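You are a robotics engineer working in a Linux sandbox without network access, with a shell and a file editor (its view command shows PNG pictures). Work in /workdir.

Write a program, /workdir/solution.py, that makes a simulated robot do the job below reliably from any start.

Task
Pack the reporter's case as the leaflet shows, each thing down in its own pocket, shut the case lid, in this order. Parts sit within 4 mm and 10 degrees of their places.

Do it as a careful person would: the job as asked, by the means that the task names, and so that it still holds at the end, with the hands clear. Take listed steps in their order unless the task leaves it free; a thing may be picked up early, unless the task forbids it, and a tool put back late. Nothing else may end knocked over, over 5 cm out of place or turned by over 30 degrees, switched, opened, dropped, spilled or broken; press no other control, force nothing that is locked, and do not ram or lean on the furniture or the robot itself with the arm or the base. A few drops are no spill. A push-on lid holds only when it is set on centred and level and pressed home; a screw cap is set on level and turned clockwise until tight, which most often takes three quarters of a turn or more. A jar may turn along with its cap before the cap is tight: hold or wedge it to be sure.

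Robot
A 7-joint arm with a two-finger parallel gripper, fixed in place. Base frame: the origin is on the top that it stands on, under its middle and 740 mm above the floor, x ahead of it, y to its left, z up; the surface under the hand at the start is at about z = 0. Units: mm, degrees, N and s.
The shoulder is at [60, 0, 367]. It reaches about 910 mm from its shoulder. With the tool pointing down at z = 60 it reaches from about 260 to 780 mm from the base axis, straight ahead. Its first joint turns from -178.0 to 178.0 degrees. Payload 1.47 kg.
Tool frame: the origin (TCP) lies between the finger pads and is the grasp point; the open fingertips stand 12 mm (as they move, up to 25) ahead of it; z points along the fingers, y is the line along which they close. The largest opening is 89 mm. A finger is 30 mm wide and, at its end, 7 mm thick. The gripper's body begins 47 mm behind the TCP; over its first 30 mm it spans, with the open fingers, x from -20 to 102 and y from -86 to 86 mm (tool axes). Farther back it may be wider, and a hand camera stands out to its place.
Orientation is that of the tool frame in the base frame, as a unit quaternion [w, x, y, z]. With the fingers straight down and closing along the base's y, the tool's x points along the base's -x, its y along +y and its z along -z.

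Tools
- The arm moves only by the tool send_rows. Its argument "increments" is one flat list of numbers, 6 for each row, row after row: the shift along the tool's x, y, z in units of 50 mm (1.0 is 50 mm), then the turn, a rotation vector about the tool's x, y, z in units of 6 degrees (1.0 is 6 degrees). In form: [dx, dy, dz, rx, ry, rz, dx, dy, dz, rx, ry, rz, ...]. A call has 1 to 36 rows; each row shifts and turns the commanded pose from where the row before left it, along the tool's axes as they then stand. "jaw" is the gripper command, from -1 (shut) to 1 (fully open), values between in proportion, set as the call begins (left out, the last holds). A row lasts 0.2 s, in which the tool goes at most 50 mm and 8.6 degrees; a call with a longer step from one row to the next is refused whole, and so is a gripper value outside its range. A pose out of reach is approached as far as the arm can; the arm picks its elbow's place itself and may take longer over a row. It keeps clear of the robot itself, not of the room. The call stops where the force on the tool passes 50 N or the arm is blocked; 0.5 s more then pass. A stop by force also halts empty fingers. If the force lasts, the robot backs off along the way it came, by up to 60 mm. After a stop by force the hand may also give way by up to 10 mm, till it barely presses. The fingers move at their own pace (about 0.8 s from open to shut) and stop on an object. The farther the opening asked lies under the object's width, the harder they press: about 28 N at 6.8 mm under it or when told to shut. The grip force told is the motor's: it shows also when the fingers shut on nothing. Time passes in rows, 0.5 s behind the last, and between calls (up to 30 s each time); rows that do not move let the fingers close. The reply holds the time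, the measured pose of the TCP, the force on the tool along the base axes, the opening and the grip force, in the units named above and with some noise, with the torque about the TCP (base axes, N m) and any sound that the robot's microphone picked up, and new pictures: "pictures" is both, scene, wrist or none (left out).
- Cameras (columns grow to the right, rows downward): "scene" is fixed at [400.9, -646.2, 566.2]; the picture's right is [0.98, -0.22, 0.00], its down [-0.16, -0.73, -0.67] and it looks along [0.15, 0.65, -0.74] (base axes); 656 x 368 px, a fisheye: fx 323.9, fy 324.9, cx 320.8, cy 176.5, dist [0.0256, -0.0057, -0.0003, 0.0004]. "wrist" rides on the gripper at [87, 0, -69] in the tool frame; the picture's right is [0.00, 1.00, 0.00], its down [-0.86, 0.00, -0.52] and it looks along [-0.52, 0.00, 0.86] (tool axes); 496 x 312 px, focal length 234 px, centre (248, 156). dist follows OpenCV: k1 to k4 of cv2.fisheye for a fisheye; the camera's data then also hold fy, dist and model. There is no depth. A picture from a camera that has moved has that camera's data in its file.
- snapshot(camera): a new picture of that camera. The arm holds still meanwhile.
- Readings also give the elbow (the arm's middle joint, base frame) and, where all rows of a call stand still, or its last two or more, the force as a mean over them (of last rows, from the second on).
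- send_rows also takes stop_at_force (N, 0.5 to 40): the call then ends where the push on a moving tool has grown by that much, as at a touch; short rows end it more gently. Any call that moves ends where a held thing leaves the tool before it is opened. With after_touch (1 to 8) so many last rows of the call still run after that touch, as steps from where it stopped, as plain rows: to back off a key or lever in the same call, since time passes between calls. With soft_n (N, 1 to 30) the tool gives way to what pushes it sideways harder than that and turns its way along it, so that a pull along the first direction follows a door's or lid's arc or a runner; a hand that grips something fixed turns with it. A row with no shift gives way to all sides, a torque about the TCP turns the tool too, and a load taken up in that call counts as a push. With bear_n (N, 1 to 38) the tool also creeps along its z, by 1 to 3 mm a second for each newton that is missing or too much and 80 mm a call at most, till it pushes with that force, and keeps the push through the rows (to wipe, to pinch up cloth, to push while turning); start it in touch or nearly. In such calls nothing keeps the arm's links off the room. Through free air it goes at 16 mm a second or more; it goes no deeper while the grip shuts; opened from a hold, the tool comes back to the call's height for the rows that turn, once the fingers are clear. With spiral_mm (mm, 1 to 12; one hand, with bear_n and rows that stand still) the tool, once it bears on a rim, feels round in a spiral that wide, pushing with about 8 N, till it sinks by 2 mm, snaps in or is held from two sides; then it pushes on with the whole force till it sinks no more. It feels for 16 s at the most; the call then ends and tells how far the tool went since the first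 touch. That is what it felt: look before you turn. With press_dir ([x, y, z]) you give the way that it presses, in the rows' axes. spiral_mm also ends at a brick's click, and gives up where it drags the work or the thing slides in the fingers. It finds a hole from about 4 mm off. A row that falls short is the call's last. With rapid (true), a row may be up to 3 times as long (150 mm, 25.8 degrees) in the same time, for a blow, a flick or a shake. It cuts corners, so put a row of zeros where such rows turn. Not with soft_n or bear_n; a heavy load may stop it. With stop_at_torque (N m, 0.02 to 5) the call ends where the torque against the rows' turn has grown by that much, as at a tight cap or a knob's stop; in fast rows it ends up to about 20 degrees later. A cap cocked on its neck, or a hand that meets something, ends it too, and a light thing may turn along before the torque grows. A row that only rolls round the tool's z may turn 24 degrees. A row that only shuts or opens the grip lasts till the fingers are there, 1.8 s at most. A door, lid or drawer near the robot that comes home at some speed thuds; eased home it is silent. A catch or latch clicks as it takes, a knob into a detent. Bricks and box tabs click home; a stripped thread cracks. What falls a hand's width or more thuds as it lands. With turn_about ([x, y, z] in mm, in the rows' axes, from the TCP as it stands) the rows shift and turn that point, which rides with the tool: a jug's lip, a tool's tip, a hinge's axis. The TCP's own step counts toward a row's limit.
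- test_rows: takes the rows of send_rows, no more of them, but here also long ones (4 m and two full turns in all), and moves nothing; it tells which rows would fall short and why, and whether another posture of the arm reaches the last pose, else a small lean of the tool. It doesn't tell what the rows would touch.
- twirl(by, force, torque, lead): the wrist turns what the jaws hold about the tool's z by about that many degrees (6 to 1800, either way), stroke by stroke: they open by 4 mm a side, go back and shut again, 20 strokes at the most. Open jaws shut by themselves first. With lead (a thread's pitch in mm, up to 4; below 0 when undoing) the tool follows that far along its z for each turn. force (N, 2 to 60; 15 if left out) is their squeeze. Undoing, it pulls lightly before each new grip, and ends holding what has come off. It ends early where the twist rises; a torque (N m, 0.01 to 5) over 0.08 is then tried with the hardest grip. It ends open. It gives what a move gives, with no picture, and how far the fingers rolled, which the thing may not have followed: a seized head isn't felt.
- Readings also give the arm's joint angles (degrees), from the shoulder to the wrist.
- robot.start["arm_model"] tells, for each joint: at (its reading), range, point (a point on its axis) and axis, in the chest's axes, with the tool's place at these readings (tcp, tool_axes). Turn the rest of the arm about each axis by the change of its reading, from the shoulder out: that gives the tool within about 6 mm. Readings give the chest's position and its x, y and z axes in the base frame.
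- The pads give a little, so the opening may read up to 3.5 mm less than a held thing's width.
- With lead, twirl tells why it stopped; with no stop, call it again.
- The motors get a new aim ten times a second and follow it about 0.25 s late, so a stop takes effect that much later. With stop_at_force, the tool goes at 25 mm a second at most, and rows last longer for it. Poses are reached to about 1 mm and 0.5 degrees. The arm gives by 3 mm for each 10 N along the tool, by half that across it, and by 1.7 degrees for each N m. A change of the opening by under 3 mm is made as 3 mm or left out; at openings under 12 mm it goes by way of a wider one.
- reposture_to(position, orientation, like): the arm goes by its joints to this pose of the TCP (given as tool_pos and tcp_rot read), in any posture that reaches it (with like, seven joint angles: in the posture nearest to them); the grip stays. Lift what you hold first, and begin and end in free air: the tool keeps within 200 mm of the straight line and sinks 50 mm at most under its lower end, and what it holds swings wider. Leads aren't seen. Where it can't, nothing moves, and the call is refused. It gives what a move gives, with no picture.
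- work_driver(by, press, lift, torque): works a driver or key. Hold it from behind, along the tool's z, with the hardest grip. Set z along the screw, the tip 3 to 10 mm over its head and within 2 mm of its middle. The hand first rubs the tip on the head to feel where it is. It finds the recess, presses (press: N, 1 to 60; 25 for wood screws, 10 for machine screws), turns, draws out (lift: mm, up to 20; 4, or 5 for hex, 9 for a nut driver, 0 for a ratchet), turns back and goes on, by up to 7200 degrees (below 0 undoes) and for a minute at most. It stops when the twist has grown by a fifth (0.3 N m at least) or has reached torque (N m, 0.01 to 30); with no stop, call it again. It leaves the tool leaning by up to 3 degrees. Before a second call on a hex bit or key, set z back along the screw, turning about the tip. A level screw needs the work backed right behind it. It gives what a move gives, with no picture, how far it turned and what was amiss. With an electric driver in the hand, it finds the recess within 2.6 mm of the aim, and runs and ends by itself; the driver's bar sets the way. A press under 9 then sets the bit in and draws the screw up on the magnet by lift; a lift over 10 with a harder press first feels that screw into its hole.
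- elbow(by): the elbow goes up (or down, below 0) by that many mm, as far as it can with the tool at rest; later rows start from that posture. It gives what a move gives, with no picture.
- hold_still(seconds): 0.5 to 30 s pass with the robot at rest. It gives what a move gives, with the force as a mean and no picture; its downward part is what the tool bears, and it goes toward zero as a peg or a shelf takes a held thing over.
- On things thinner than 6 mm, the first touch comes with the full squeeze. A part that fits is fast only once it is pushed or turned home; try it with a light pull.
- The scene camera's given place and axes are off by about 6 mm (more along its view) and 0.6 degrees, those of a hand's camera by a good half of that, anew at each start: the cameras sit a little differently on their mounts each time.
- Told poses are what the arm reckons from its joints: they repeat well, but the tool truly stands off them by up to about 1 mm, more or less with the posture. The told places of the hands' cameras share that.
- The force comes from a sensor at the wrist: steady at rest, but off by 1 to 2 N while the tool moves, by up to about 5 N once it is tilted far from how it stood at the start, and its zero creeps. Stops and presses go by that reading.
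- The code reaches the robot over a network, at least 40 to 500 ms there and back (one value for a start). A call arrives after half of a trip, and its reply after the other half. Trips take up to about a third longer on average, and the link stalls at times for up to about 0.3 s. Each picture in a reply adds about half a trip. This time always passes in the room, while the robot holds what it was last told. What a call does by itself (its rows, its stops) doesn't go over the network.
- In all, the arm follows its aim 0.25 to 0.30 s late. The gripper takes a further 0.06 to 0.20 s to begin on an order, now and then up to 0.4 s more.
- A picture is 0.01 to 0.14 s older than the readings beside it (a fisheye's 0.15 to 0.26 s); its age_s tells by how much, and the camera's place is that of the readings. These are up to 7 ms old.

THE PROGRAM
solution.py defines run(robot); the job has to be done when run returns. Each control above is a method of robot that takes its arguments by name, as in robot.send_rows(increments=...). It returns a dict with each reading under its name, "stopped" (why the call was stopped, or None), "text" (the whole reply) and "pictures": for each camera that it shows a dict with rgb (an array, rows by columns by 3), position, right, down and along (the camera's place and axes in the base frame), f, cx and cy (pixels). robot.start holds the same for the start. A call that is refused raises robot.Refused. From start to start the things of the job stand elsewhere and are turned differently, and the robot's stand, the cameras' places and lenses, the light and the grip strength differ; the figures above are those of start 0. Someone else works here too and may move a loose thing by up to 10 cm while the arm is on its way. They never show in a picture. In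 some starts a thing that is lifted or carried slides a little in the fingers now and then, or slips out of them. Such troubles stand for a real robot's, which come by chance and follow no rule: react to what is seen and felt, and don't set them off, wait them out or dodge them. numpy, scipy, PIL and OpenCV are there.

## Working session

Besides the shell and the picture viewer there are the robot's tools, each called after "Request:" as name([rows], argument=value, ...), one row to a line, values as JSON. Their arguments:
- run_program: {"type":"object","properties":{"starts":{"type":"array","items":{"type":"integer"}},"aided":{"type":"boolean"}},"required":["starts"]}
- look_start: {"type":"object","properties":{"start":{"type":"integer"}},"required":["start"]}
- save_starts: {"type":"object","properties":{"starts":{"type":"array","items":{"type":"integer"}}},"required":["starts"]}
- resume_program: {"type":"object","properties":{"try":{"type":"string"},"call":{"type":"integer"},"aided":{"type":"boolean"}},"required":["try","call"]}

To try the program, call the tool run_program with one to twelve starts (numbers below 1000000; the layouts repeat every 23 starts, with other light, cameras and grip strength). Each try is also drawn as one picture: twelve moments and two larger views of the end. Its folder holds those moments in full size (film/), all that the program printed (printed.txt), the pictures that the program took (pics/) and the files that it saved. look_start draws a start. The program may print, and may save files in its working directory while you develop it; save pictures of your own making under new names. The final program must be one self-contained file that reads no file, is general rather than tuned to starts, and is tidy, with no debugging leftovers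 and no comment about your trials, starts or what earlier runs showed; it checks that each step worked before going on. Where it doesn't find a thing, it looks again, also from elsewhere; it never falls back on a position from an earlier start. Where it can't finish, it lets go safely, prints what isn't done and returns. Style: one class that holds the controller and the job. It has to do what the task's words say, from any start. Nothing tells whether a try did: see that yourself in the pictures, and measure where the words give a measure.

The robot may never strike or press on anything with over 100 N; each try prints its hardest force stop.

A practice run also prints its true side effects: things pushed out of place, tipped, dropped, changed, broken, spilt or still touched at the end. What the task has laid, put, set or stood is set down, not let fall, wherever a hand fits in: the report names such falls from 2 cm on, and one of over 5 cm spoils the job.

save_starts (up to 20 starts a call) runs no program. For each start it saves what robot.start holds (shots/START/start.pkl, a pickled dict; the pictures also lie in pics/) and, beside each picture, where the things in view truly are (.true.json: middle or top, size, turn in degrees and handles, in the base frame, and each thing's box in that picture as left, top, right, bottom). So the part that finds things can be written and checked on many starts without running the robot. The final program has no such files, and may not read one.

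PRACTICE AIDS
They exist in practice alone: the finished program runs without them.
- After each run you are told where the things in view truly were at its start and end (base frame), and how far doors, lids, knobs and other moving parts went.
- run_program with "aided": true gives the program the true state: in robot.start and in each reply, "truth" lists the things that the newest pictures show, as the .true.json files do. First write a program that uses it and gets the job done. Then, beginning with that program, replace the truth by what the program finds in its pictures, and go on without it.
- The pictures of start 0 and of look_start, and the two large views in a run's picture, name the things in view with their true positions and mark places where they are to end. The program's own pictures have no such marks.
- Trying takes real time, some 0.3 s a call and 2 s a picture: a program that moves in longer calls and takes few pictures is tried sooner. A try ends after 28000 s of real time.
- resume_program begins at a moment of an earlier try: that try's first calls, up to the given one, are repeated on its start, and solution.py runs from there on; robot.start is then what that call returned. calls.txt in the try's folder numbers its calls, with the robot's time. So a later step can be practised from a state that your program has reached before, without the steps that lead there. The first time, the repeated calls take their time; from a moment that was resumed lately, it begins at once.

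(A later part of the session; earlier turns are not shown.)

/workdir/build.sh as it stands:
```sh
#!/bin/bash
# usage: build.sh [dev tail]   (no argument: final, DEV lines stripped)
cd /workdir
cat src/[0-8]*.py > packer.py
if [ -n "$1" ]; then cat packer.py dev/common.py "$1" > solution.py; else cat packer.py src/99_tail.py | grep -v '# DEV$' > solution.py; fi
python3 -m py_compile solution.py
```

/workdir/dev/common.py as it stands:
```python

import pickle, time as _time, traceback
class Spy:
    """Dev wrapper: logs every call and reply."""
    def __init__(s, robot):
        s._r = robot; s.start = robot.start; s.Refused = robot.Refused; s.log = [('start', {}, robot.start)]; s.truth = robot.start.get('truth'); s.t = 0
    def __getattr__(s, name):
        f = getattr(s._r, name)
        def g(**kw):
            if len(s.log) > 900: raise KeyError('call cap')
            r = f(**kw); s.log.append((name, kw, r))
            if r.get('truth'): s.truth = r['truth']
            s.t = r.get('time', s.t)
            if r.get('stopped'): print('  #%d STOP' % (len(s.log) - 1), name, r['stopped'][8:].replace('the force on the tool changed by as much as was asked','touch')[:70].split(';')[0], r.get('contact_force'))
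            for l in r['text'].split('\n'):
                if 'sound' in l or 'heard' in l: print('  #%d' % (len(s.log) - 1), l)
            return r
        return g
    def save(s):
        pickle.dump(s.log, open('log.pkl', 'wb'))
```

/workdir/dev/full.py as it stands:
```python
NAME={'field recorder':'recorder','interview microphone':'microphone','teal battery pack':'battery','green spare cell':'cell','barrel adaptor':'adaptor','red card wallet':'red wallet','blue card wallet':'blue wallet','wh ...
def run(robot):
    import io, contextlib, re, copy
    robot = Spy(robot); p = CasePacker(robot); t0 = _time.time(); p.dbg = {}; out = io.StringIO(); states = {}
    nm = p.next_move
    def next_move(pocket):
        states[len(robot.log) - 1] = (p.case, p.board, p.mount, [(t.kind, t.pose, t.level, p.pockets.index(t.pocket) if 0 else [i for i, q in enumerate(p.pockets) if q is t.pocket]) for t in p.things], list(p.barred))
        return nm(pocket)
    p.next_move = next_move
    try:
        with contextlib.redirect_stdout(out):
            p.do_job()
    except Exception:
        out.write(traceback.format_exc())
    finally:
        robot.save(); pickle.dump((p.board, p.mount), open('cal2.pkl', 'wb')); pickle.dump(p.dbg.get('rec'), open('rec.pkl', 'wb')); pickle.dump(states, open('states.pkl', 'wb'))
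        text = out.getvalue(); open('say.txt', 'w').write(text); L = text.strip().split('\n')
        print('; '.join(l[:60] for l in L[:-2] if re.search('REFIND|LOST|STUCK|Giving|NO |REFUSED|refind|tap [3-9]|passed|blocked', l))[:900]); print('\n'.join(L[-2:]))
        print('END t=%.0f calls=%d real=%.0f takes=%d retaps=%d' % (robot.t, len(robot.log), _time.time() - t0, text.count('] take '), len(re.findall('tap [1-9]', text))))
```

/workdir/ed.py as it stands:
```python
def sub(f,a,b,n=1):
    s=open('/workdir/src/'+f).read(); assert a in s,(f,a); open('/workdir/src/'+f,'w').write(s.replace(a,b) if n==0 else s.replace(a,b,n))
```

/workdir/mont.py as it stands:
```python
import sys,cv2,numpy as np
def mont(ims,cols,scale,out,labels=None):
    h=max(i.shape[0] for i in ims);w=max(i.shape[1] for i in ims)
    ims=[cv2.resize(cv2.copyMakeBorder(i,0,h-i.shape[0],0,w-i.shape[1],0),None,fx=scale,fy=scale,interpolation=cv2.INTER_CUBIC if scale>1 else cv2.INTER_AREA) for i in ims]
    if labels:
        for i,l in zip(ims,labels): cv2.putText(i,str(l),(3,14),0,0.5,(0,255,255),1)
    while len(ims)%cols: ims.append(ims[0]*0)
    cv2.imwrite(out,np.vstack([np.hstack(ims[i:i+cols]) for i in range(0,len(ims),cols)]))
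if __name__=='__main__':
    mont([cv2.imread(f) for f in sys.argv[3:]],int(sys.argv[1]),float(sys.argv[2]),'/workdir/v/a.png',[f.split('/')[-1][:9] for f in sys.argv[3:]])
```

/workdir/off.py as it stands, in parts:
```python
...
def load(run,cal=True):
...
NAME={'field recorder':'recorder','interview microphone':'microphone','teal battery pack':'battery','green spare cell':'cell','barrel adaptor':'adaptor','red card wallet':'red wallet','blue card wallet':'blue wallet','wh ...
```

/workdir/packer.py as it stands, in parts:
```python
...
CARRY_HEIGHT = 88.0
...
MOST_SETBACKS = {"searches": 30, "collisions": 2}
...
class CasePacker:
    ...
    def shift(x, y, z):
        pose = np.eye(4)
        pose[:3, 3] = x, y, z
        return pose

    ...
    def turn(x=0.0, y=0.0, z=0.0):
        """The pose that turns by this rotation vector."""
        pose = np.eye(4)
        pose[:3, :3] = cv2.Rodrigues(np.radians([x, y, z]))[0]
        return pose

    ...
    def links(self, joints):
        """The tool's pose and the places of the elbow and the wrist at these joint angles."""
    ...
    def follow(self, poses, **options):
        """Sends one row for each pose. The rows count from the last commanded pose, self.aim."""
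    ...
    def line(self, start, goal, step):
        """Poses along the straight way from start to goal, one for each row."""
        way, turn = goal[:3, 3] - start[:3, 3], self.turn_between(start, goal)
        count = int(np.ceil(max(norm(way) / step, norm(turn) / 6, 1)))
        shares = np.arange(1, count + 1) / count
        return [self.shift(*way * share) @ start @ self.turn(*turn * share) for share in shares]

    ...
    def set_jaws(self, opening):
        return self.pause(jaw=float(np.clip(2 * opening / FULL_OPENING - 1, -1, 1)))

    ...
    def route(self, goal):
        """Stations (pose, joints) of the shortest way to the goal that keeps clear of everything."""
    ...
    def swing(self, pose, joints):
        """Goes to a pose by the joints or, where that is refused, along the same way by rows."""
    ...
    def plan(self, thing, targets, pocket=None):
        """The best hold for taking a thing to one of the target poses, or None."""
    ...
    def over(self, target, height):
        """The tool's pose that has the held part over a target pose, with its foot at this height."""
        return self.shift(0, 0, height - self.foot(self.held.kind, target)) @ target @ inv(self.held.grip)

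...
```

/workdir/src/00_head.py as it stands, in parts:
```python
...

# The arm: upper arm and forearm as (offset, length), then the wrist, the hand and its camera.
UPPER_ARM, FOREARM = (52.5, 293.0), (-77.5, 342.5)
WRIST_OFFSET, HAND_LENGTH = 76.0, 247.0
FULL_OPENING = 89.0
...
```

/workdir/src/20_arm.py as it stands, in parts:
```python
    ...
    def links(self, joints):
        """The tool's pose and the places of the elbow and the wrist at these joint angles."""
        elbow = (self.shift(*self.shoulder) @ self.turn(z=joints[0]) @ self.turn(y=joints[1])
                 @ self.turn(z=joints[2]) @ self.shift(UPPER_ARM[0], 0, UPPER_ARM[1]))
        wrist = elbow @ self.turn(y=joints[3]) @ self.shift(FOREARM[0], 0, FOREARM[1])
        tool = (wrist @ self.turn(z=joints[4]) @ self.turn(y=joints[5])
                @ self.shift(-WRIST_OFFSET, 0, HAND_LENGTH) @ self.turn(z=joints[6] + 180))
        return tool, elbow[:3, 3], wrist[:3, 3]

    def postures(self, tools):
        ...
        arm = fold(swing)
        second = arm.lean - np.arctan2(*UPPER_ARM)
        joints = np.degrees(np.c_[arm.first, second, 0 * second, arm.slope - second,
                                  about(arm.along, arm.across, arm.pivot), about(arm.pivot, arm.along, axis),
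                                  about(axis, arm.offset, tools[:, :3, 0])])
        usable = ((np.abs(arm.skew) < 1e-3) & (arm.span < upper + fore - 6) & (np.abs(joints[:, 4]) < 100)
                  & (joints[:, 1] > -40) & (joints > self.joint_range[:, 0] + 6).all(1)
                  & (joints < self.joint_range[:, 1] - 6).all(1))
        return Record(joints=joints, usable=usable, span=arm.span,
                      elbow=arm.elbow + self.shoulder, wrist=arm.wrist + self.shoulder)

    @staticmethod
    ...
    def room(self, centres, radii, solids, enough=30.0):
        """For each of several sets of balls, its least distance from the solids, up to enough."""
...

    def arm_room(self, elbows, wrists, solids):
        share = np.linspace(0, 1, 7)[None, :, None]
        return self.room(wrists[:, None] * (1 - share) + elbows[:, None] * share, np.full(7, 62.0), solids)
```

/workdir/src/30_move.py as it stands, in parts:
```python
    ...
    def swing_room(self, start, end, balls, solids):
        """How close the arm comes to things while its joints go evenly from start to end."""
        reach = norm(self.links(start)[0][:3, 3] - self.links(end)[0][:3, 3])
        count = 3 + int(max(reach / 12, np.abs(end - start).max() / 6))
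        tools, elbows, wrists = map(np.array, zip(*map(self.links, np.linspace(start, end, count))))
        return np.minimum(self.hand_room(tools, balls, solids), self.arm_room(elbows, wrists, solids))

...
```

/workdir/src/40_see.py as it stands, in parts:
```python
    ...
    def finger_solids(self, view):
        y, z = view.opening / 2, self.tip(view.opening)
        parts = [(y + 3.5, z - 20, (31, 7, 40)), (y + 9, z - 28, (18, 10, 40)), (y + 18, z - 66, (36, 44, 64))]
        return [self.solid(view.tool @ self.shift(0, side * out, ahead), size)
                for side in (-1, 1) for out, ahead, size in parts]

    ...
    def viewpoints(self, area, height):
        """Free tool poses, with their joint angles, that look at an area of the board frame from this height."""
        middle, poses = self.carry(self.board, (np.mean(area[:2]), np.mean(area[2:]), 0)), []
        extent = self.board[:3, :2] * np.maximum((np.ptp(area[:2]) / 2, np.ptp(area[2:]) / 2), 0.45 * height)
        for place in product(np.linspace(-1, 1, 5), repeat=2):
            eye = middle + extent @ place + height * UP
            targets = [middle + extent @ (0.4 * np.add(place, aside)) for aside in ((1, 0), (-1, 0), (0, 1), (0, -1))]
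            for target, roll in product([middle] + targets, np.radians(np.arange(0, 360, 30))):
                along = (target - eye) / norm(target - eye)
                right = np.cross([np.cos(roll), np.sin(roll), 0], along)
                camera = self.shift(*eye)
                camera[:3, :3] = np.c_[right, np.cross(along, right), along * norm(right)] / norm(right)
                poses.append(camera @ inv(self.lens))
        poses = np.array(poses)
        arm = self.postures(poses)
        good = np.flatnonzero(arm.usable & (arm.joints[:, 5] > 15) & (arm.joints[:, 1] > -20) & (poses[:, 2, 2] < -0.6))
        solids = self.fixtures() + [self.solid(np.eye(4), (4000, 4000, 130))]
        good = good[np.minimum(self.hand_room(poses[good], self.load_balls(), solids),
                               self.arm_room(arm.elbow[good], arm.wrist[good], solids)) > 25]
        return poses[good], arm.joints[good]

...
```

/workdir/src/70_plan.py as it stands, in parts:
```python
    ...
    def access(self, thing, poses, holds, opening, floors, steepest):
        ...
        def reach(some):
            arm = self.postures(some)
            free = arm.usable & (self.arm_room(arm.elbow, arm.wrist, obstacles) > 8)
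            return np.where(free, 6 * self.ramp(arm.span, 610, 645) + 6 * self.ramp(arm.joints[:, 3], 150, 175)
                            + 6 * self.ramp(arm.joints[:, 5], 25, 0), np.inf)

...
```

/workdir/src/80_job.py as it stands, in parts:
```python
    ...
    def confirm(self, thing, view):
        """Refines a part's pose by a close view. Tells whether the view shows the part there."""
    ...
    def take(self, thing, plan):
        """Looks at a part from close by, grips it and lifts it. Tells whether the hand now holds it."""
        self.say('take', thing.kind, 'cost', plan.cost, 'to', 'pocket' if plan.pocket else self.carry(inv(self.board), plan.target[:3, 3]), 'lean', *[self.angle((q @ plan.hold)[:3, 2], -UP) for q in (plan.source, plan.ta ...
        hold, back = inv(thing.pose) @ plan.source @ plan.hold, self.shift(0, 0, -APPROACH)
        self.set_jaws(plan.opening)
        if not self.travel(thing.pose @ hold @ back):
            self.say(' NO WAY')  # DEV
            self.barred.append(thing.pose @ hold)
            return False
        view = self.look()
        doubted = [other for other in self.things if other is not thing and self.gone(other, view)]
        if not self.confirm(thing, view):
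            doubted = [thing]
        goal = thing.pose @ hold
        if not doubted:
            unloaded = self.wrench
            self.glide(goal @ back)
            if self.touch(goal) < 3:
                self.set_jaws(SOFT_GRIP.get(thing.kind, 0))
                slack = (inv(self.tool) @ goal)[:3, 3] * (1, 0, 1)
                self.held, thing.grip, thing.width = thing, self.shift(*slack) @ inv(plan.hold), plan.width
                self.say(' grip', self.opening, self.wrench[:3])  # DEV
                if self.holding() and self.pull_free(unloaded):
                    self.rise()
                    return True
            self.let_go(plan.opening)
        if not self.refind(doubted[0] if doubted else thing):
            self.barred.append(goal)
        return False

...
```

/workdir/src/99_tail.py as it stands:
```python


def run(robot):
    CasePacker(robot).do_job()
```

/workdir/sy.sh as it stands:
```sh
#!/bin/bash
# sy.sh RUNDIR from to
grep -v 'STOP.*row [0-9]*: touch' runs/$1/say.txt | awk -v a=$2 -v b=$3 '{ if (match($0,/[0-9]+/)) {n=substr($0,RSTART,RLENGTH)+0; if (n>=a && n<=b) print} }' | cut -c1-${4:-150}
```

```bash
cd /workdir && export OMP_NUM_THREADS=1 && grep -n "arm_room\|self.links" src/*.py && python3 - <<'EOF'
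from ed import sub
sub('20_arm.py','''"""The tool's pose and the places of the elbow and the wrist at these joint angles."""''','''"""The tool's pose and the forearm (its elbow, wrist and wrist motor) at these joint angles."""''')
sub('20_arm.py','''        wrist = elbow @ self.turn(y=joints[3]) @ self.shift(FOREARM[0], 0, FOREARM[1])
        tool = (wrist @ self.turn(z=joints[4]) @ self.turn(y=joints[5])
                @ self.shift(-WRIST_OFFSET, 0, HAND_LENGTH) @ self.turn(z=joints[6] + 180))
        return tool, elbow[:3, 3], wrist[:3, 3]
''','''        wrist = elbow @ self.turn(y=joints[3]) @ self.shift(FOREARM[0], 0, FOREARM[1]) @ self.turn(z=joints[4])
        tool = wrist @ self.turn(y=joints[5]) @ self.shift(-WRIST_OFFSET, 0, HAND_LENGTH) @ self.turn(z=joints[6] + 180)
        return tool, [elbow[:3, 3], wrist[:3, 3], wrist[:3, 3] - WRIST_MOTOR * wrist[:3, 1]]
''')
sub('20_arm.py','''        return Record(joints=joints, usable=usable, span=arm.span,
                      elbow=arm.elbow + self.shoulder, wrist=arm.wrist + self.shoulder)
''','''        forearms = self.shoulder + np.stack([arm.elbow, arm.wrist, arm.wrist - WRIST_MOTOR * arm.pivot], 1)
        return Record(joints=joints, usable=usable, span=arm.span, forearms=forearms)
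''')
sub('20_arm.py','''    def arm_room(self, elbows, wrists, solids):
        share = np.linspace(0, 1, 7)[None, :, None]
        return self.room(wrists[:, None] * (1 - share) + elbows[:, None] * share, np.full(7, 62.0), solids)
''','''    def arm_room(self, forearms, solids):
        shares = np.linspace(0, 1, 7)
        balls = np.array([(a, 1 - a, 0, 62) for a in shares] + [(a, 0, 1 - a, 48) for a in shares[:3]])
        return self.room(balls[:, :3] @ forearms, balls[:, 3], solids)
''')
sub('00_head.py','WRIST_OFFSET, HAND_LENGTH = 76.0, 247.0','WRIST_OFFSET, WRIST_MOTOR, HAND_LENGTH = 76.0, 50.0, 247.0')
sub('00_head.py','then the wrist, the hand and its camera.','then the wrist and the hand.')
sub('30_move.py','tools, elbows, wrists = map','tools, forearms = map')
sub('30_move.py','self.arm_room(elbows, wrists, solids)','self.arm_room(forearms, solids)')
sub('40_see.py','self.arm_room(arm.elbow[good], arm.wrist[good], solids)','self.arm_room(arm.forearms[good], solids)')
sub('70_plan.py','self.arm_room(arm.elbow, arm.wrist, obstacles)','self.arm_room(arm.forearms, obstacles)')
sub('40_see.py','(y + 18, z - 66, (36, 44, 64))','(y + 21, z - 66, (36, 40, 64))')
sub('80_job.py','''        if not self.confirm(thing, view):
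            doubted = [thing]
''','''        found_twice = any(norm((barred - thing.pose @ hold)[:3, 3]) < 40 for barred in self.barred)
        if not self.confirm(thing, view) and not found_twice:
            doubted = [thing]
''')
s=open('dev/common.py').read()
s=s.replace("if 'sound' in l or 'heard' in l:","if 'sound' in l or 'heard' in l or 'leant' in l:")
open('dev/common.py','w').write(s)
s=open('dev/full.py').read()
s=s.replace("REFIND|LOST|STUCK|","REFIND|LOST|leant|").replace("tap [3-9]","tap [39]").replace("l[:60]","l[:44]")
open('dev/full.py','w').write(s)
import pickle,glob,collections,re
C=collections.Counter()
for f in sorted(glob.glob('runs/0[12][0-9]*/log.pkl')):
    for i,(n,kw,x) in enumerate(pickle.load(open(f,'rb'))):
        for l in x.get('text','').split('\n'):
            C[re.sub(r'[-\d.]+','',l.split(':')[0])[:60]]+=1
            if 'leant' in l: print(f,i,l)
print([c for c in C.most_common()[:40]])
EOF
python3 t_grip.py
```

```text
src/20_arm.py:105:    def arm_room(self, elbows, wrists, solids):
src/30_move.py:72:        reach = norm(self.links(start)[0][:3, 3] - self.links(end)[0][:3, 3])
src/30_move.py:74:        tools, elbows, wrists = map(np.array, zip(*map(self.links, np.linspace(start, end, count))))
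src/30_move.py:75:        return np.minimum(self.hand_room(tools, balls, solids), self.arm_room(elbows, wrists, solids))
src/30_move.py:117:            way = [self.aim] + [self.links(some)[0] for some in np.linspace(self.joints, joints, 8)[1:-1]] + [pose]
src/40_see.py:73:                               self.arm_room(arm.elbow[good], arm.wrist[good], solids)) > 25]
src/70_plan.py:76:            free = arm.usable & (self.arm_room(arm.elbow, arm.wrist, obstacles) > 8)
runs/013_start7/log.pkl 295 the forearm leant on something, up to 8 N
runs/013_start7/log.pkl 296 the forearm leant on something, up to 5 N
runs/013_start7/log.pkl 297 the forearm leant on something, up to 6 N
runs/021_start15/log.pkl 146 the forearm leant on something, up to 56 N
runs/021_start15/log.pkl 164 the forearm leant on something, up to 56 N
runs/021_start9/log.pkl 144 the forearm leant on something, up to 56 N
runs/021_start9/log.pkl 162 the forearm leant on something, up to 56 N
runs/021_start9/log.pkl 163 the forearm leant on something, up to 18 N
[('time', 7834), ('tool_pos', 7834), ('tcp_rot', 7834), ('contact_force', 7834), ('torque', 7834), ('grip_width', 7834), ('grip_force', 7834), ('joint angles', 7834), ('elbow', 7834), ('chest position', 7834), ('chest axes', 7834), ("joints allow a turn about the tool's z of", 6029), ('mean force', 3323), ('hardest press of base, trunk or arm so far', 554), ('stops so far', 554), ('stopped in row ', 468), ('heard', 18), ('the forearm leant on something, up to  N', 8), ('stopped', 2)]
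none 190 rms x,z,turn,nominal x [0.47 0.45 0.26 0.51] n>1.2: 2
    microphone 011_start0 112 [-0.5  1.1  2.6 -0.5] [0.58 0.61 0.63 0.51 0.5  0.58 0.33]
real 3 rms x,z,turn,nominal x [0.54 1.91 0.16 3.99] n>1.2: 0
    red wallet 011_start0 287 [ 0.6 -3.2  0.   0.6] [0.55 0.48 0.42 0.46 0.45 0.34 0.3 ]
s2 64 rms x,z,turn,nominal x [0.51 0.67 0.9  0.51] n>1.2: 1
    battery 011_start0 98 [ 0.6 -2.   2.1  0.6] [0.54 0.77 0.76 0.67 0.55 0.53 0.38]
    white wallet 011_start1 258 [ 0.4 -0.7  2.   0.4] [0.76 0.63 0.76 0.79 0.75 0.75 0.6 ]
    cell 013_start4 117 [0.8 0.1 2.5 0.8] [0.49 0.74 0.64 0.49 0.67 0.66 0.31]
    microphone 013_start7 145 [-0.2  1.2  2.9 -0.2] [0.62 0.73 0.73 0.5  0.66 0.66 0.46]
    red wallet 013_start8 230 [ 0.1 -0.2  2.4  0.1] [0.71 0.81 0.82 0.71 0.73 0.73 0.57]
s5 64 rms x,z,turn,nominal x [0.51 0.67 0.93 0.51] n>1.2: 1
    battery 011_start0 98 [ 0.6 -2.   2.1  0.6] [0.46 0.76 0.76 0.77 0.35 0.32 0.16]
    white wallet 011_start1 258 [ 0.4 -0.6  3.   0.4] [0.7  0.67 0.76 0.76 0.68 0.69 0.6 ]
    cell 013_start4 117 [0.8 0.1 2.5 0.8] [0.44 0.48 0.73 0.64 0.48 0.33 0.33]
    microphone 013_start7 145 [-0.2  1.2  2.9 -0.2] [0.72 0.68 0.73 0.73 0.68 0.62 0.5 ]
    red wallet 013_start8 230 [ 0.1 -0.2  2.4  0.1] [0.68 0.59 0.81 0.82 0.56 0.54 0.44]
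s9 64 rms x,z,turn,nominal x [0.51 0.65 1.11 0.51] n>1.2: 1
    battery 011_start0 98 [ 0.6 -2.   2.1  0.6] [0.38 0.43 0.76 0.76 0.3  0.24 0.07]
    white wallet 011_start1 258 [ 0.4 -0.6  3.   0.4] [0.7  0.59 0.67 0.76 0.58 0.53 0.55]
    battery 011_start12 96 [-0.1 -1.1  3.  -0.1] [0.36 0.44 0.71 0.71 0.27 0.33 0.19]
    battery 013_start2 42 [ 0.4 -0.6  2.4  0.4] [0.36 0.36 0.48 0.76 0.26 0.25 0.1 ]
    cell 013_start4 117 [0.8 0.1 2.5 0.8] [0.46 0.34 0.48 0.73 0.35 0.27 0.25]
    blue wallet 013_start4 250 [0.1 1.2 2.8 0.1] [0.61 0.53 0.61 0.83 0.53 0.33 0.3 ]
    microphone 013_start7 145 [-0.2  1.2  2.9 -0.2] [0.6  0.58 0.7  0.73 0.53 0.44 0.45]
```

```bash
cd /workdir && python3 - <<'EOF'
s=open('dev/full.py').read()
s=s.replace("    try:\n        with contextlib","""    rng = np.random.default_rng(int(abs(robot.start['pictures']['wrist']['rgb'].astype(int).sum())) % 99991); br = p.bring; dropped = {}
    robot.cap = 1700; MOST_SETBACKS['searches'] = 60
    def bring(plan):
        k = p.held.kind
        if plan.pocket and id(plan.pocket) not in dropped and rng.random() < DROP:
            dropped[id(plan.pocket)] = 1
            st = p.route(p.over(plan.target, CARRY_HEIGHT)); u = rng.uniform(-0.1, 1.25)
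            if st and len(st) == 1:
                j = p.joints + (st[0][1] - p.joints) * np.clip(u, 0, 1); j2 = p.joints + (st[0][1] - p.joints) * np.clip(u + .3, 0, 1)
                p.swing(p.links(j)[0] if u < 1 else st[0][0], j)
                print('[%d] DROP %s u=%.2f' % (len(robot.log), k, u))
                p.follow(p.line(p.aim, p.links(j2)[0], 45) if 0 < u < 1 else [p.aim], jaw=float(2 * (p.held.width + 8) / 89 - 1)); p.set_jaws(0)
                return False
        elif plan.pocket: dropped[id(plan.pocket)] = 1
        return br(plan)
    p.bring = bring
    try:
        with contextlib""").replace("def run(robot):","DROP = 0.6\ndef run(robot):").replace("'REFIND|LOST|leant|","'leant|")
open('dev/drop.py','w').write(s)
s=open('dev/common.py').read()
s=s.replace("len(s.log) > 900","len(s.log) > s.cap").replace("s.t = 0\n","s.t = 0; s.cap = 900\n",1)
open('dev/common.py','w').write(s)
EOF
./build.sh dev/drop.py
```

```text
(no output)
```

Request:
run_program(starts=[16,17,18,19,20,21], aided=true)

```text
start 16: the program ran to its end; ended at 3973 s after 1704 calls; force stops 0; side effects: none; picture: runs/022_start16/film.png
truly, at the start (base frame, mm): field recorder middle [734.0, 48.0, 25.0], turned -28.0 degrees; interview microphone middle [636.0, -100.0, 26.0], turned 135.0 degrees; teal battery pack middle [745.0, -83.0, 25.0], turned -62.0 degrees; green spare cell middle [523.0, -128.0, 35.0], turned 92.0 degrees; green spare cell middle [607.0, -127.0, 35.0], turned -59.0 degrees; green spare cell middle [488.0, -95.0, 35.0], turned 168.0 degrees; green spare cell middle [609.0, -197.0, 35.0], turned 82.0 degrees; barrel adaptor middle [144.0, 356.0, 36.0], turned -107.0 degrees; barrel adaptor middle [184.0, 375.0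, 36.0], turned 4.0 degrees; barrel adaptor middle [129.0, 318.0, 36.0], turned -126.0 degrees; red card wallet middle [329.0, 265.0, 31.0], turned -20.0 degrees; blue card wallet middle [187.0, 307.0, 31.0], turned -135.0 degrees; white card wallet middle [515.0, 358.0, 6.0], turned -134.0 degrees; gaffer tape roll middle [267.0, 446.0, 23.0], turned -156.0 degrees; purple earphone pod middle [293.0, 365.0, 23.0], turned -121.0 degrees; yellow wind muff middle [411.0, 365.0, 33.0], turned -40.0 degrees
truly, at the end (base frame, mm): field recorder middle [575.0, 122.0, 49.0], turned 135.0 degrees; interview microphone middle [470.0, 66.0, 44.0], turned 135.0 degrees; teal battery pack middle [532.0, 79.0, 49.0], turned -45.0 degrees; green spare cell middle [486.0, 150.0, 43.0], turned 102.0 degrees; green spare cell middle [466.0, 128.0, 43.0], turned -179.0 degrees; green spare cell middle [508.0, 172.0, 43.0], turned -92.0 degrees; green spare cell middle [529.0, 194.0, 43.0], turned 124.0 degrees; barrel adaptor middle [441.0, 159.0, 44.0], turned 133.0 degrees; barrel adaptor middle [497.0, 215.0, 44.0], turned -110.0 degrees; barrel adaptor middle [469.0, 187.0, 44.0], turned -136.0 degrees; red card wallet middle [306.0, 241.0, 24.0], turned -32.0 degrees; blue card wallet middle [445.0, 215.0, 45.0], turned 135.0 degrees; white card wallet middle [473.0, 245.0, 45.0], turned -45.0 degrees; gaffer tape roll middle [386.0, 149.0, 50.0], turned 54.0 degrees; purple earphone pod middle [345.0, 189.0, 50.0], turned -131.0 degrees; yellow wind muff middle [388.0, 231.0, 47.0], turned -90.0 degrees
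truly, parts that move: case lid turns from 0 (shut) to 105 (open) degrees: 105 at the start, 105 to 105 on the way, 105 at the end
[253] REFUSED [18.0, 38.4, 0.2, 108.1, 87.3,; [440] REFUSED [99.7, 40.5, 3.9, 84.4, -13.0,; [581]  tap 3 off [-0.83, -0.13, 20.43] [1.4,; [663] REFUSED [20.6, 42.7, 0.5, 107.4, 100.0; [741] REFUSED [13.1, 38.3, -1.0, 105.7, -67.; [895] NO PLAN red wallet; [1096] NO PLAN red wallet; [1211] NO PLAN cube;     if not self.refind(doubted[0] if doubted;   File "solution.py", line 1421, in refind
                           ^^^^^^^^^^^^^^^^^^^^^^^^^^
KeyError: 'call cap'
END t=3973 calls=1701 real=4915 takes=40 retaps=4

start 17: the program did not end by itself; ended at 590 s after 266 calls; force stops 0; side effects: none; picture: runs/022_start17/film.png
truly, at the start (base frame, mm): field recorder middle [442.0, -641.0, 24.0], turned 149.0 degrees; interview microphone middle [329.0, -520.0, 26.0], turned 90.0 degrees; teal battery pack middle [405.0, -525.0, 25.0], turned 90.0 degrees; green spare cell middle [391.0, -450.0, 35.0], turned 116.0 degrees; green spare cell middle [292.0, -536.0, 35.0], turned -161.0 degrees; green spare cell middle [280.0, -420.0, 35.0], turned 44.0 degrees; green spare cell middle [230.0, -410.0, 35.0], turned -8.0 degrees; barrel adaptor middle [362.0, 134.0, 36.0], turned -130.0 degrees; barrel adaptor middle [480.0, -54.0, 36.0], turned 113.0 degrees; barrel adaptor middle [301.0, 98.0, 36.0], turned -28.0 degrees; red card wallet middle [305.0, 56.0, 31.0], turned 2.0 degrees; blue card wallet middle [291.0, -46.0, 31.0], turned 100.0 degrees; white card wallet middle [391.0, 32.0, 31.0], turned -10.0 degrees; gaffer tape roll middle [512.0, 175.0, 19.0], turned -47.0 degrees; purple earphone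 pod middle [466.0, 40.0, 23.0], turned -150.0 degrees; yellow wind muff middle [535.0, -7.0, 33.0], turned 122.0 degrees
truly, at the end (base frame, mm): field recorder middle [442.0, -641.0, 24.0], turned 149.0 degrees; interview microphone middle [329.0, -520.0, 26.0], turned 90.0 degrees; teal battery pack middle [388.0, -440.0, 42.0], turned 111.0 degrees; green spare cell middle [365.0, -468.0, 17.0], turned 124.0 degrees; green spare cell middle [292.0, -536.0, 35.0], turned -161.0 degrees; green spare cell middle [280.0, -420.0, 35.0], turned 44.0 degrees; green spare cell middle [230.0, -410.0, 35.0], turned -8.0 degrees; barrel adaptor middle [362.0, 134.0, 36.0], turned -130.0 degrees; barrel adaptor middle [480.0, -54.0, 36.0], turned 113.0 degrees; barrel adaptor middle [301.0, 98.0, 36.0], turned -28.0 degrees; red card wallet middle [305.0, 56.0, 31.0], turned 2.0 degrees; blue card wallet middle [291.0, -46.0, 31.0], turned 100.0 degrees; white card wallet middle [391.0, 32.0, 31.0], turned -10.0 degrees; gaffer tape roll middle [512.0, 175.0, 19.0], turned -47.0 degrees; purple earphone pod middle [466.0, 40.0, 23.0], turned -150.0 degrees; yellow wind muff middle [535.0, -7.0, 33.0], turned 122.0 degrees

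start 18: the program did not end by itself; ended at 2534 s after 1149 calls; force stops 1, the hardest at 72 N; side effects: none; picture: runs/022_start18/film.png
truly, at the start (base frame, mm): field recorder middle [513.0, -565.0, 25.0], turned 106.0 degrees; interview microphone middle [329.0, -520.0, 26.0], turned 90.0 degrees; teal battery pack middle [399.0, -540.0, 25.0], turned 114.0 degrees; green spare cell middle [453.0, -427.0, 35.0], turned 129.0 degrees; green spare cell middle [232.0, -530.0, 35.0], turned 83.0 degrees; green spare cell middle [192.0, -571.0, 7.0], turned -88.0 degrees; green spare cell middle [299.0, -534.0, 35.0], turned -57.0 degrees; barrel adaptor middle [305.0, 1.0, 36.0], turned -38.0 degrees; barrel adaptor middle [423.0, 101.0, 36.0], turned 110.0 degrees; barrel adaptor middle [378.0, 37.0, 36.0], turned -167.0 degrees; red card wallet middle [493.0, 201.0, 6.0], turned 102.0 degrees; blue card wallet middle [382.0, 91.0, 31.0], turned 81.0 degrees; white card wallet middle [425.0, 154.0, 31.0], turned -139.0 degrees; gaffer tape roll middle [465.0, -6.0, 23.0], turned -40.0 degrees; purple earphone pod middle [326.0, 173.0, 20.0], turned -149.0 degrees; yellow wind muff middle [544.0, -6.0, 33.0], turned 102.0 degrees
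truly, at the end (base frame, mm): field recorder middle [444.0, -322.0, 49.0], turned 90.0 degrees; interview microphone middle [330.0, -287.0, 45.0], turned 90.0 degrees; teal battery pack middle [382.0, -321.0, 49.0], turned 90.0 degrees; green spare cell middle [431.0, -365.0, 71.0], turned 145.0 degrees; green spare cell middle [399.0, -238.0, 43.0], turned -87.0 degrees; green spare cell middle [192.0, -570.0, 7.0], turned -93.0 degrees; green spare cell middle [370.0, -238.0, 43.0], turned -174.0 degrees; barrel adaptor middle [305.0, 1.0, 36.0], turned -38.0 degrees; barrel adaptor middle [423.0, 101.0, 36.0], turned 110.0 degrees; barrel adaptor middle [378.0, 37.0, 36.0], turned -167.0 degrees; red card wallet middle [493.0, 201.0, 6.0], turned 102.0 degrees; blue card wallet middle [382.0, 91.0, 31.0], turned 81.0 degrees; white card wallet middle [425.0, 154.0, 31.0], turned -139.0 degrees; gaffer tape roll middle [465.0, -6.0, 23.0], turned -40.0 degrees; purple earphone pod middle [326.0, 173.0, 20.0], turned -149.0 degrees; yellow wind muff middle [544.0, -6.0, 33.0], turned 102.0 degrees

start 19: the program ran to its end; ended at 3601 s after 1705 calls; force stops 0; side effects: none; picture: runs/022_start19/film.png
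truly, at the start (base frame, mm): field recorder middle [807.0, -70.0, 25.0], turned -89.0 degrees; interview microphone middle [638.0, -168.0, 26.0], turned 135.0 degrees; teal battery pack middle [695.0, -137.0, 25.0], turned 143.0 degrees; green spare cell middle [586.0, -258.0, 35.0], turned -89.0 degrees; green spare cell middle [547.0, -225.0, 35.0], turned -69.0 degrees; green spare cell middle [607.0, -87.0, 35.0], turned 166.0 degrees; green spare cell middle [627.0, -41.0, 35.0], turned 179.0 degrees; barrel adaptor middle [209.0, 218.0, 36.0], turned 153.0 degrees; barrel adaptor middle [409.0, 274.0, 36.0], turned 46.0 degrees; barrel adaptor middle [194.0, 400.0, 9.0], turned -134.0 degrees; red card wallet middle [303.0, 450.0, 31.0], turned -92.0 degrees; blue card wallet middle [270.0, 301.0, 31.0], turned -35.0 degrees; white card wallet middle [379.0, 386.0, 31.0], turned -102.0 degrees; gaffer tape roll middle [343.0, 251.0, 23.0], turned 135.0 degrees; purple earphone pod middle [312.0, 344.0, 23.0], turned -84.0 degrees; yellow wind muff middle [382.0, 318.0, 33.0], turned 135.0 degrees
truly, at the end (base frame, mm): field recorder middle [577.0, 52.0, 49.0], turned 135.0 degrees; interview microphone middle [484.0, -19.0, 53.0], turned 134.0 degrees; teal battery pack middle [533.0, 8.0, 49.0], turned -45.0 degrees; green spare cell middle [487.0, 79.0, 43.0], turned 102.0 degrees; green spare cell middle [465.0, 58.0, 43.0], turned 162.0 degrees; green spare cell middle [575.0, 45.0, 71.0], turned -164.0 degrees; green spare cell middle [509.0, 101.0, 43.0], turned 179.0 degrees; barrel adaptor middle [340.0, 173.0, 19.0], turned 132.0 degrees; barrel adaptor middle [442.0, 89.0, 44.0], turned 51.0 degrees; barrel adaptor middle [470.0, 116.0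, 44.0], turned -134.0 degrees; red card wallet middle [416.0, 116.0, 45.0], turned 135.0 degrees; blue card wallet middle [445.0, 146.0, 45.0], turned -45.0 degrees; white card wallet middle [473.0, 174.0, 45.0], turned -45.0 degrees; gaffer tape roll middle [386.0, 79.0, 50.0], turned 110.0 degrees; purple earphone pod middle [128.0, 21.0, 20.0], turned 28.0 degrees; yellow wind muff middle [390.0, 161.0, 47.0], turned -109.0 degrees
[64] REFUSED [29.3, 26.6, 0.1, 133.8, 96.6, ; [82] REFUSED [-22.4, 30.3, 11.5, 113.3, -43.; [233] REFUSED [-7.1, 61.6, 2.3, 60.8, -0.2, ; [235]  NO WAY; [424] NO PLAN cell; [675] REFUSED [81.5, 25.2, 1.0, 121.6, -29.3; [714] NO PLAN adaptor; [814] NO PLAN cell; [814] NO PLAN adaptor; [1004] REFUSED [65.5, 18.9, -2.7, 139.4, -69; [1036]  NO WAY; [1145] NO PLAN pod; [1261] NO PLAN pod; [1379] NO PLAN microphone; [1477] NO PLAN microphone; [1477] NO PLAN cell; [1477] NO PLAN adaptor; [1575] NO PLAN cell; [1575] NO PLAN adaptor; [1575] NO PLAN pod; [1673] NO PLAN pod; [1682] NO PLAN microphone
                           ^^^^^^^^^^^^^^^^^^^^^^^^^^
KeyError: 'call cap'
END t=3600 calls=1701 real=4694 takes=25 retaps=0

start 20: the program did not end by itself; ended at 865 s after 340 calls; force stops 0; side effects: none; picture: runs/022_start20/film.png
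truly, at the start (base frame, mm): field recorder middle [787.0, 65.0, 24.0], turned 138.0 degrees; interview microphone middle [636.0, -100.0, 26.0], turned 135.0 degrees; teal battery pack middle [742.0, -46.0, 25.0], turned 84.0 degrees; green spare cell middle [519.0, -144.0, 25.0], turned 75.0 degrees; green spare cell middle [689.0, -102.0, 35.0], turned 6.0 degrees; green spare cell middle [596.0, -10.0, 35.0], turned 59.0 degrees; green spare cell middle [635.0, -147.0, 35.0], turned 21.0 degrees; barrel adaptor middle [390.0, 361.0, 36.0], turned 31.0 degrees; barrel adaptor middle [281.0, 224.0, 36.0], turned 155.0 degrees; barrel adaptor middle [146.0, 333.0, 36.0], turned 112.0 degrees; red card wallet middle [173.0, 452.0, 6.0], turned 33.0 degrees; blue card wallet middle [317.0, 400.0, 31.0], turned -91.0 degrees; white card wallet middle [339.0, 265.0, 31.0], turned -42.0 degrees; gaffer tape roll middle [415.0, 418.0, 23.0], turned 63.0 degrees; purple earphone pod middle [248.0, 384.0, 23.0], turned -27.0 degrees; yellow wind muff middle [320.0, 475.0, 33.0], turned -44.0 degrees
truly, at the end (base frame, mm): field recorder middle [787.0, 65.0, 23.0], turned 138.0 degrees; interview microphone middle [610.0, -62.0, 41.0], turned 133.0 degrees; teal battery pack middle [532.0, 79.0, 49.0], turned 135.0 degrees; green spare cell middle [519.0, -144.0, 25.0], turned 75.0 degrees; green spare cell middle [689.0, -102.0, 35.0], turned 6.0 degrees; green spare cell middle [596.0, -10.0, 35.0], turned 59.0 degrees; green spare cell middle [635.0, -147.0, 35.0], turned 21.0 degrees; barrel adaptor middle [390.0, 361.0, 36.0], turned 31.0 degrees; barrel adaptor middle [281.0, 224.0, 36.0], turned 155.0 degrees; barrel adaptor middle [146.0, 333.0, 36.0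], turned 112.0 degrees; red card wallet middle [173.0, 452.0, 6.0], turned 33.0 degrees; blue card wallet middle [317.0, 400.0, 31.0], turned -91.0 degrees; white card wallet middle [339.0, 265.0, 31.0], turned -42.0 degrees; gaffer tape roll middle [415.0, 418.0, 23.0], turned 63.0 degrees; purple earphone pod middle [248.0, 384.0, 23.0], turned -27.0 degrees; yellow wind muff middle [320.0, 475.0, 33.0], turned -44.0 degrees

start 21: the simulator could not run this start; take another
```

```bash
cd /workdir; for s in 16 17 18 19 20; do echo $s $(ls runs/022_start$s) ; stat -c %y runs/022_start$s/calls.txt; done; cat runs/022_start17/printed.txt | head; ls -la --time-style=full-iso runs/022_start17/pics | sort -k7 | sed -n '4,5p;$p'; free -m; df -h /workdir | tail -1; cat runs/022_start17/pics/264_wrist.json | head -c 1500; ls runs/022_start17/pics | tail -3
```

```text
16 cal2.pkl calls.txt film film.png log.pkl pics printed.txt rec.pkl say.txt solution.py states.pkl
1970-01-01 00:00:00.000000000 +0000
17 calls.txt film film.png pics printed.txt solution.py
1970-01-01 00:00:00.000000000 +0000
18 calls.txt film film.png pics printed.txt solution.py
1970-01-01 00:00:00.000000000 +0000
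19 cal2.pkl calls.txt film film.png log.pkl pics printed.txt rec.pkl say.txt solution.py states.pkl
1970-01-01 00:00:00.000000000 +0000
20 calls.txt film film.png pics printed.txt solution.py
1970-01-01 00:00:00.000000000 +0000
-rw-r--r-- 1 agent agent    194 1970-01-01 00:00:00.000000000 +0000 000_wrist.json
-rw-r--r-- 1 agent agent 208734 1970-01-01 00:00:00.000000000 +0000 000_wrist.png
drwxr-xr-x 4 agent agent   4096 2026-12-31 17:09:21.774800693 +0000 ..
               total        used        free      shared  buff/cache   available
Mem:            3984         341        3668          13         198        3643
Swap:              0           0           0
/dev/vda        252G  6.1G   76G   8% /
304_wrist.png
306_wrist.json
306_wrist.pngcat: runs/022_start17/pics/264_wrist.json: No such file or directory
```

```bash
cd /workdir && for s in 16 19; do echo == $s; grep 'DROP\|found\|take\|NO PLAN' runs/022_start$s/say.txt | sed 's/ cost [0-9.]*//; s/\.0\b//g; s/  */ /g' | cut -c1-70 | awk '{printf "%s; ", $0}'; echo; done
```

```text
== 16
[32] take battery to pocket lean 0 0; [42] DROP battery u=0.74; [78] found [([11.5, -170.2, 25], 0, False)]; [78] take battery to pocket lean 0 0; [185] found [([-17.7, -182.7, 22], 90, False)]; [185] take battery to [25, -280, 60] lean 30 60; [212] found [([13.8, -292.5, 22], 90, False)]; [212] take battery to [40, -355, 60] lean 45 45; [227] found [([29.8, -334.9, 22], 90, False)]; [227] take battery to [25, -265, 60] lean 45 45; [242] take battery to [25, -280, 25] lean 45 51.37; [253] REFUSED [18, 38.4, 0.2, 108.1, 87.3, -30.3, 128.6] [-19.43, 58.5; [262] take battery to pocket lean 0 0; [283] take microphone to pocket lean 10 0; [298] take recorder to pocket lean 0 0; [308] DROP recorder u=0.27; [320] found [([110.7, -205.6,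 25], 0, False)]; [320] take recorder to pocket lean 0 0; [335] take cell to pocket lean 0 0; [345] DROP cell u=0.88; [440] REFUSED [99.7, 40.5, 3.9, 84.4, -13, 96.6, -154.7] [0.92, 16.5, ; [452] found [([-60.3, -45.2, 60.2], 97, False)]; [452] take cell to pocket lean 0 0; [467] take cell to pocket lean 0 0; [484] take cell to pocket lean 22.5 22.5; [501] take cell to [85, -220, 17] lean 0.47 7.5; [516] take cell to [85, -220, 34.5] lean 30 60; [533] take cell to pocket lean 0 0; [545] DROP cell u=0.48; [557] found [([92.5, -107.2, 74], 7, False)]; [557] take cell to pocket lean 6.81 0; [586] take adaptor to pocket lean 7.5 7.5; [596] DROP adaptor u=0.42; [608] found [([1.5, 251.9, 19.5], 90, False)]; [608] take adaptor to pocket lean 7.5 7.5; [623] take adaptor to pocket lean 7.5 7.5; [638] take adaptor to [25, -220, 19.5] lean 12.48 7.5; [654] take adaptor to [25, -220, 36] lean 37.5 52.5; [663] REFUSED [20.6, 42.7, 0.5, 107.4, 100, -30, -54.3] [3.92, 20.81, ; [682] found [([15.4, -221.8, 19.5], 90, False)]; [682] take adaptor to [25, -220, 36] lean 52.5 37.5; [700] take adaptor to pocket lean 0 0; [716] take white wallet to [85, -220, 16] lean 0 0; [732] take white wallet to [85, -220, 31] lean 37.5 52.5; [741] REFUSED [13.1, 38.3, -1, 105.7, -67.4, 33.2, 115.3] [22.53, 65.1; [748] take white wallet to pocket lean 0 0; [765] take blue wallet to pocket lean 7.5 7.5; [780] take red wallet to pocket lean 7.5 7.5; [790] DROP red wallet u=-0.07; [895] found []; [895] NO PLAN red wallet; [988] take red wallet to [40, 205, 31] lean 30 60; [1096] found [([-51.3, 187.9, 16], 90, False)]; [1096] NO PLAN red wallet; [1096] take cube to pocket lean 0 0; [1106] DROP cube u=0.43; [1211] found []; [1211] NO PLAN cube; [1211] take muff to pocket lean 0 0; [1221] DROP muff u=0.16; [1326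] found [([116.2, 218.8, 30], 90, False)]; [1326] take muff to [115, 220, 33] lean 45 45; [1342] take muff to pocket lean 0 0; [1457] found []; [1457] take muff to pocket lean 0 0; [1472] take pod to pocket lean 7.5 7.5; [1488] take tape to pocket lean 7.5 7.5; [1595] found [([145, 303.1, 29], 90, False)]; [1595] take tape to pocket lean 7.5 7.5; [1611] take cube to [130, 310, 27] lean 30 60;  if self.take(thing, plan):;  File "solution.py", line 1502, in take; 
== 19
[32] take battery to pocket lean 0 0; [42] DROP battery u=0.90; [54] found [([-32.1, -88.5, 60], 90, False)]; [54] take battery to [40, -280, 60] lean 45 45; [64] REFUSED [29.3, 26.6, 0.1, 133.8, 96.6, -43.4, -28.2] [7.01, 61.82; [73] take battery to [40, -280, 25] lean 30 60; [82] REFUSED [-22.4, 30.3, 11.5, 113.3, -43.2, 9.1, -138.3] [13.25, 56; [91] take battery to pocket lean 0 0; [108] take microphone to pocket lean 0 0; [118] DROP microphone u=0.59; [225] found [([-57.6, -52.5, 44.5], 90, True)]; [225] take recorder to [40, -280, 25] lean 14 14; [233] REFUSED [-7.1, 61.6, 2.3, 60.8, -0.2, 43.8, -97.1] [-13.29, 52.1; [246] found [([42.5, -282.2, 25], 0, False)]; [246] take recorder to pocket lean 0 0; [261] take cell to pocket lean 0 0; [277] take cell to pocket lean 0 0; [292] take cell to pocket lean 0 0; [307] take cell to pocket lean 0 0; [317] DROP cell u=0.40; [424] found []; [424] NO PLAN cell; [424] take adaptor to pocket lean 0 0; [436] DROP adaptor u=1.21; [546] found [([-10.6, 34.9, 44], 0, True)]; [546] take adaptor to pocket lean 7.5 7.5; [556] DROP adaptor u=0.59; [666] found [([-23.5, 166, 19.5], 90, False)]; [666] take adaptor to [40, 370, 36] lean 30 60; [675] REFUSED [81.5, 25.2, 1, 121.6, -29.3, 56, -31.6] [78.91, 53.31, ; [682] take adaptor to pocket lean 0 0; [698] take tape to [40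, 370, 22.5] lean 7.5 7.5; [714] NO PLAN adaptor; [814] NO PLAN cell; [814] NO PLAN adaptor; [814] take white wallet to pocket lean 0 0; [829] take blue wallet to pocket lean 7.5 7.5; [844] take red wallet to pocket lean 0 0; [859] take cube to pocket lean 7.5 7.5; [874] take muff to pocket lean 0 0; [884] DROP muff u=0.29; [994] found [([62.3, 230.3, 30], 90, False)]; [994] take muff to [55, 220, 33] lean 45 45; [1004] REFUSED [65.5, 18.9, -2.7, 139.4, -69.1, 48.1, 150.2] [42.75, 4; [1011] take muff to pocket lean 0 0; [1027] take pod to pocket lean 7.5 7.5; [1145] found []; [1145] NO PLAN pod; [1145] take tape to pocket lean 7.5 7.5; [1261] NO PLAN pod; [1379] found []; [1379] NO PLAN microphone; [1477] NO PLAN microphone; [1477] NO PLAN cell; [1477] NO PLAN adaptor; [1575] NO PLAN cell; [1575] NO PLAN adaptor; [1575] NO PLAN pod; [1673] NO PLAN pod; [1682] NO PLAN microphone; 
```

```bash
cd /workdir && export OMP_NUM_THREADS=1 && cat > t_tr.py <<'EOF'
"""t_tr.py RUN kind [a b]: truth changes of a kind"""
import pickle,sys
from off import NAME
L=pickle.load(open('runs/%s/log.pkl'%sys.argv[1],'rb'))
for arg in sys.argv[2:]:
    k,_,r=arg.partition(':');a,b=map(int,(r or '0-99999').split('-'));seen=set();s=k+': '
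    for i,(n,kw,x) in enumerate(L):
        for t in x.get('truth') or []:
            if NAME.get(t['name'])==k:
                key=(tuple(round(c/3) for c in t['centre']),round(t.get('tilt',0)/3))
                if key not in seen and a<=i<=b: s+='#%d %s y%s t%s; '%(i,[int(c) for c in t['centre']],t.get('yaw'),t.get('tilt'))
                seen.add(key)
    print(s)
EOF
python3 t_tr.py 022_start19 microphone:115-9999 cell:315-430 adaptor:660-720 pod:1027-1200; python3 t_tr.py 022_start16 battery:40-262 'red wallet:785-1100' cube:1100-1700 tape:1490-1620 muff:1340-1460; ./sy.sh 022_start16 185 202;  ./sy.sh 022_start16 212 217; ./sy.sh 022_start16 988 1000;./sy.sh 022_start16 1342 1360; ./sy.sh 022_start16 1488 1504;  ./sy.sh 022_start16 1611 1620
```

```text
microphone: #115 [637, -168, 38] y135.0 t8; #116 [637, -168, 98] y135.0 t8; #117 [553, -60, 102] y135.0 t8; #118 [484, -19, 53] y134.0 t12; 
cell: #315 [607, -88, 113] y166.0 t0; #316 [588, 3, 114] y166.0 t0; #317 [575, 45, 71] y-164.0 t90; 
adaptor: #673 [193, 400, 9] y-135.0 t90; #674 [194, 399, 21] y-135.0 t90; #675 [194, 400, 98] y-135.0 t90; #676 [241, 361, 114] y-64.0 t0; #679 [241, 360, 36] y-64.0 t0; #690 [241, 360, 48] y-64.0 t1; #692 [469, 117, 114] y-134.0 t1; #693 [470, 116, 114] y-134.0 t1; #695 [470, 116, 44] y-134.0 t0; 
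pod: #1034 [312, 344, 35] y-84.0 t0; #1035 [312, 344, 100] y-84.0 t0; #1036 [200, 72, 22] y-149.0 t79; #1037 [128, 21, 20] y28.0 t90; 
battery: #40 [746, -83, 104] y-62.0 t0; #41 [608, 51, 107] y177.0 t1; #42 [601, 18, 50] y158.0 t101; #80 [603, 4, 45] y168.0 t104; #190 [604, 4, 45] y171.0 t90; #191 [603, 0, 45] y171.0 t90; #192 [602, -1, 57] y171.0 t90; #193 [602, -1, 123] y171.0 t90; #194 [602, -1, 133] y171.0 t90; #195 [690, -16, 152] y90.0 t90; #197 [689, -16, 151] y90.0 t90; #198 [690, -17, 64] y90.0 t90; #199 [690, -56, 22] y91.0 t90; #214 [732, -74, 22] y91.0 t90; #234 [731, -74, 33] y91.0 t90; #235 [731, -74, 100] y91.0 t90; #236 [678, -29, 138] y-130.0 t90; #238 [679, -26, 138] y-128.0 t90; #239 [679, -26, 60] y-108.0 t90; #250 [682, -25, 61] y-52.0 t91; #251 [682, -26, 72] y-50.0 t92; #252 [683, -26, 139] y-55.0 t91; #253 [697, -11, 149] y-55.0 t91; #254 [766, 18, 142] y-148.0 t150; #255 [719, -9, 154] y-121.0 t164; #256 [689, -39, 100] y-122.0 t164; #258 [691, -40, 103] y-121.0 t167; #259 [690, -40, 28] y-120.0 t165; #260 [686, -38, 25] y-120.0 t180; 
red wallet: #787 [329, 264, 43] y-20.0 t0; #788 [329, 264, 110] y-20.0 t0; #789 [329, 264, 109] y-20.0 t0; #790 [306, 241, 24] y-32.0 t90; 
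cube: #1103 [362, 454, 39] y-101.0 t0; #1104 [362, 453, 104] y-101.0 t0; #1105 [402, 379, 106] y-77.0 t0; #1106 [363, 459, 27] y110.0 t180; 
tape: #1602 [267, 445, 34] y-156.0 t0; #1603 [268, 445, 101] y-156.0 t0; #1604 [386, 149, 103] y54.0 t0; #1605 [386, 149, 100] y54.0 t0; #1608 [386, 150, 50] y54.0 t0; 
muff: #1351 [400, 379, 35] y0.0 t0; #1352 [400, 380, 34] y0.0 t0; 
[185]  case [-0.04, 0.08] 0.05 0.93 2586
[185] search 16 missing []
[185]  found [([-17.7, -182.7, 22.0], 90, False)]
[185] take battery cost 44.32 to [25.0, -280.0, 60.0] lean 30.0 60.0
[188]  seen [-0.81, 1.39, 0.0] 0.0 score [0.45, 0.35, 0.44]
[191]  grip 29.6 [0.4, 1.5, 0.8]
[196]  in hand () [0.06, 0.03, 0.1] [0.0, 0.0, 0.0] [0.32, 0.29, 0.27, 0.05, 0.25, 0.01, 0.04]
[198]  tap 0 off [-0.03, -0.39, -8.94] [-0.4, 1.0, -1.3] 29.6
[201]  seen [0.37, -0.35, 0.0] 0.0 score [0.14, 0.07, 0.12]
[201] REFIND battery
[212]  case [0.3, 0.01] -0.07 0.98 183
[212] search 5 missing []
[212]  found [([13.8, -292.5, 22.0], 90, False)]
[212] take battery cost 47.67 to [40.0, -355.0, 60.0] lean 45.0 45.0
[216]  seen [1.39, 0.04, 0.0] 0.0 score [-0.01, -0.04, -0.06]
[216] REFIND battery
[988]  case [-0.34, -0.13] -0.08 0.97 447
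[988] search 16 missing []
[988] take red wallet cost 43.94 to [40.0, 205.0, 31.0] lean 30.0 60.0
[992]  seen [-1.16, -0.85, 0.0] -0.0 score [0.21, 0.11, 0.21]
[992] REFIND red wallet
[1342]  seen [-1.34, 0.25, 0.0] -0.0 score [0.69, 0.66, 0.63]
[1342] take muff cost 20.28 to pocket lean 0.0 0.0
[1347]  seen [0.61, -0.09, 0.0] -0.0 score [0.97, 0.97, 0.97]
[1350]  grip 29.1 [1.3, 0.4, 4.0]
  #1351 STOP send_rows in row 1: the held thing left the tool [1.3, 0.8, 1.2]
  #1352 STOP send_rows in row 3: the held thing left the tool [1.3, 1.1, 1.0]
[1352]  STUCK 69.3 [-0.2, 0.1, -0.3, -0.01, -0.03, 0.0]
  #1353 STOP send_rows in row 4: the held thing left the tool [1.3, 1.0, 1.1]
[1353]  LOST 27.6
[1353] REFIND muff
[1488]  seen [-0.55, -0.53, 0.0] -0.0 score [0.93, 0.93, 0.91]
[1488] take tape cost 22.56 to pocket lean 7.5 7.5
[1491]  seen [-0.11, -0.21, 0.0] 0.0 score [0.84, 0.84, 0.84]
[1491] REFIND cube
[1502]  case [-0.01, 0.16] -0.07 1.0 35
[1502] search 5 missing ['cube']
  File "solution.py", line 1502, in take
[1611]  seen [-0.23, -0.32, 0.0] 0.0 score [0.85, 0.28, 0.85]
[1611] take cube cost 35.8 to [130.0, 310.0, 27.0] lean 30.0 60.0
[1614]  seen [-1.12, -1.27, 0.0] -0.0 score [0.16, 0.13, 0.1]
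[1614] REFIND cube
```

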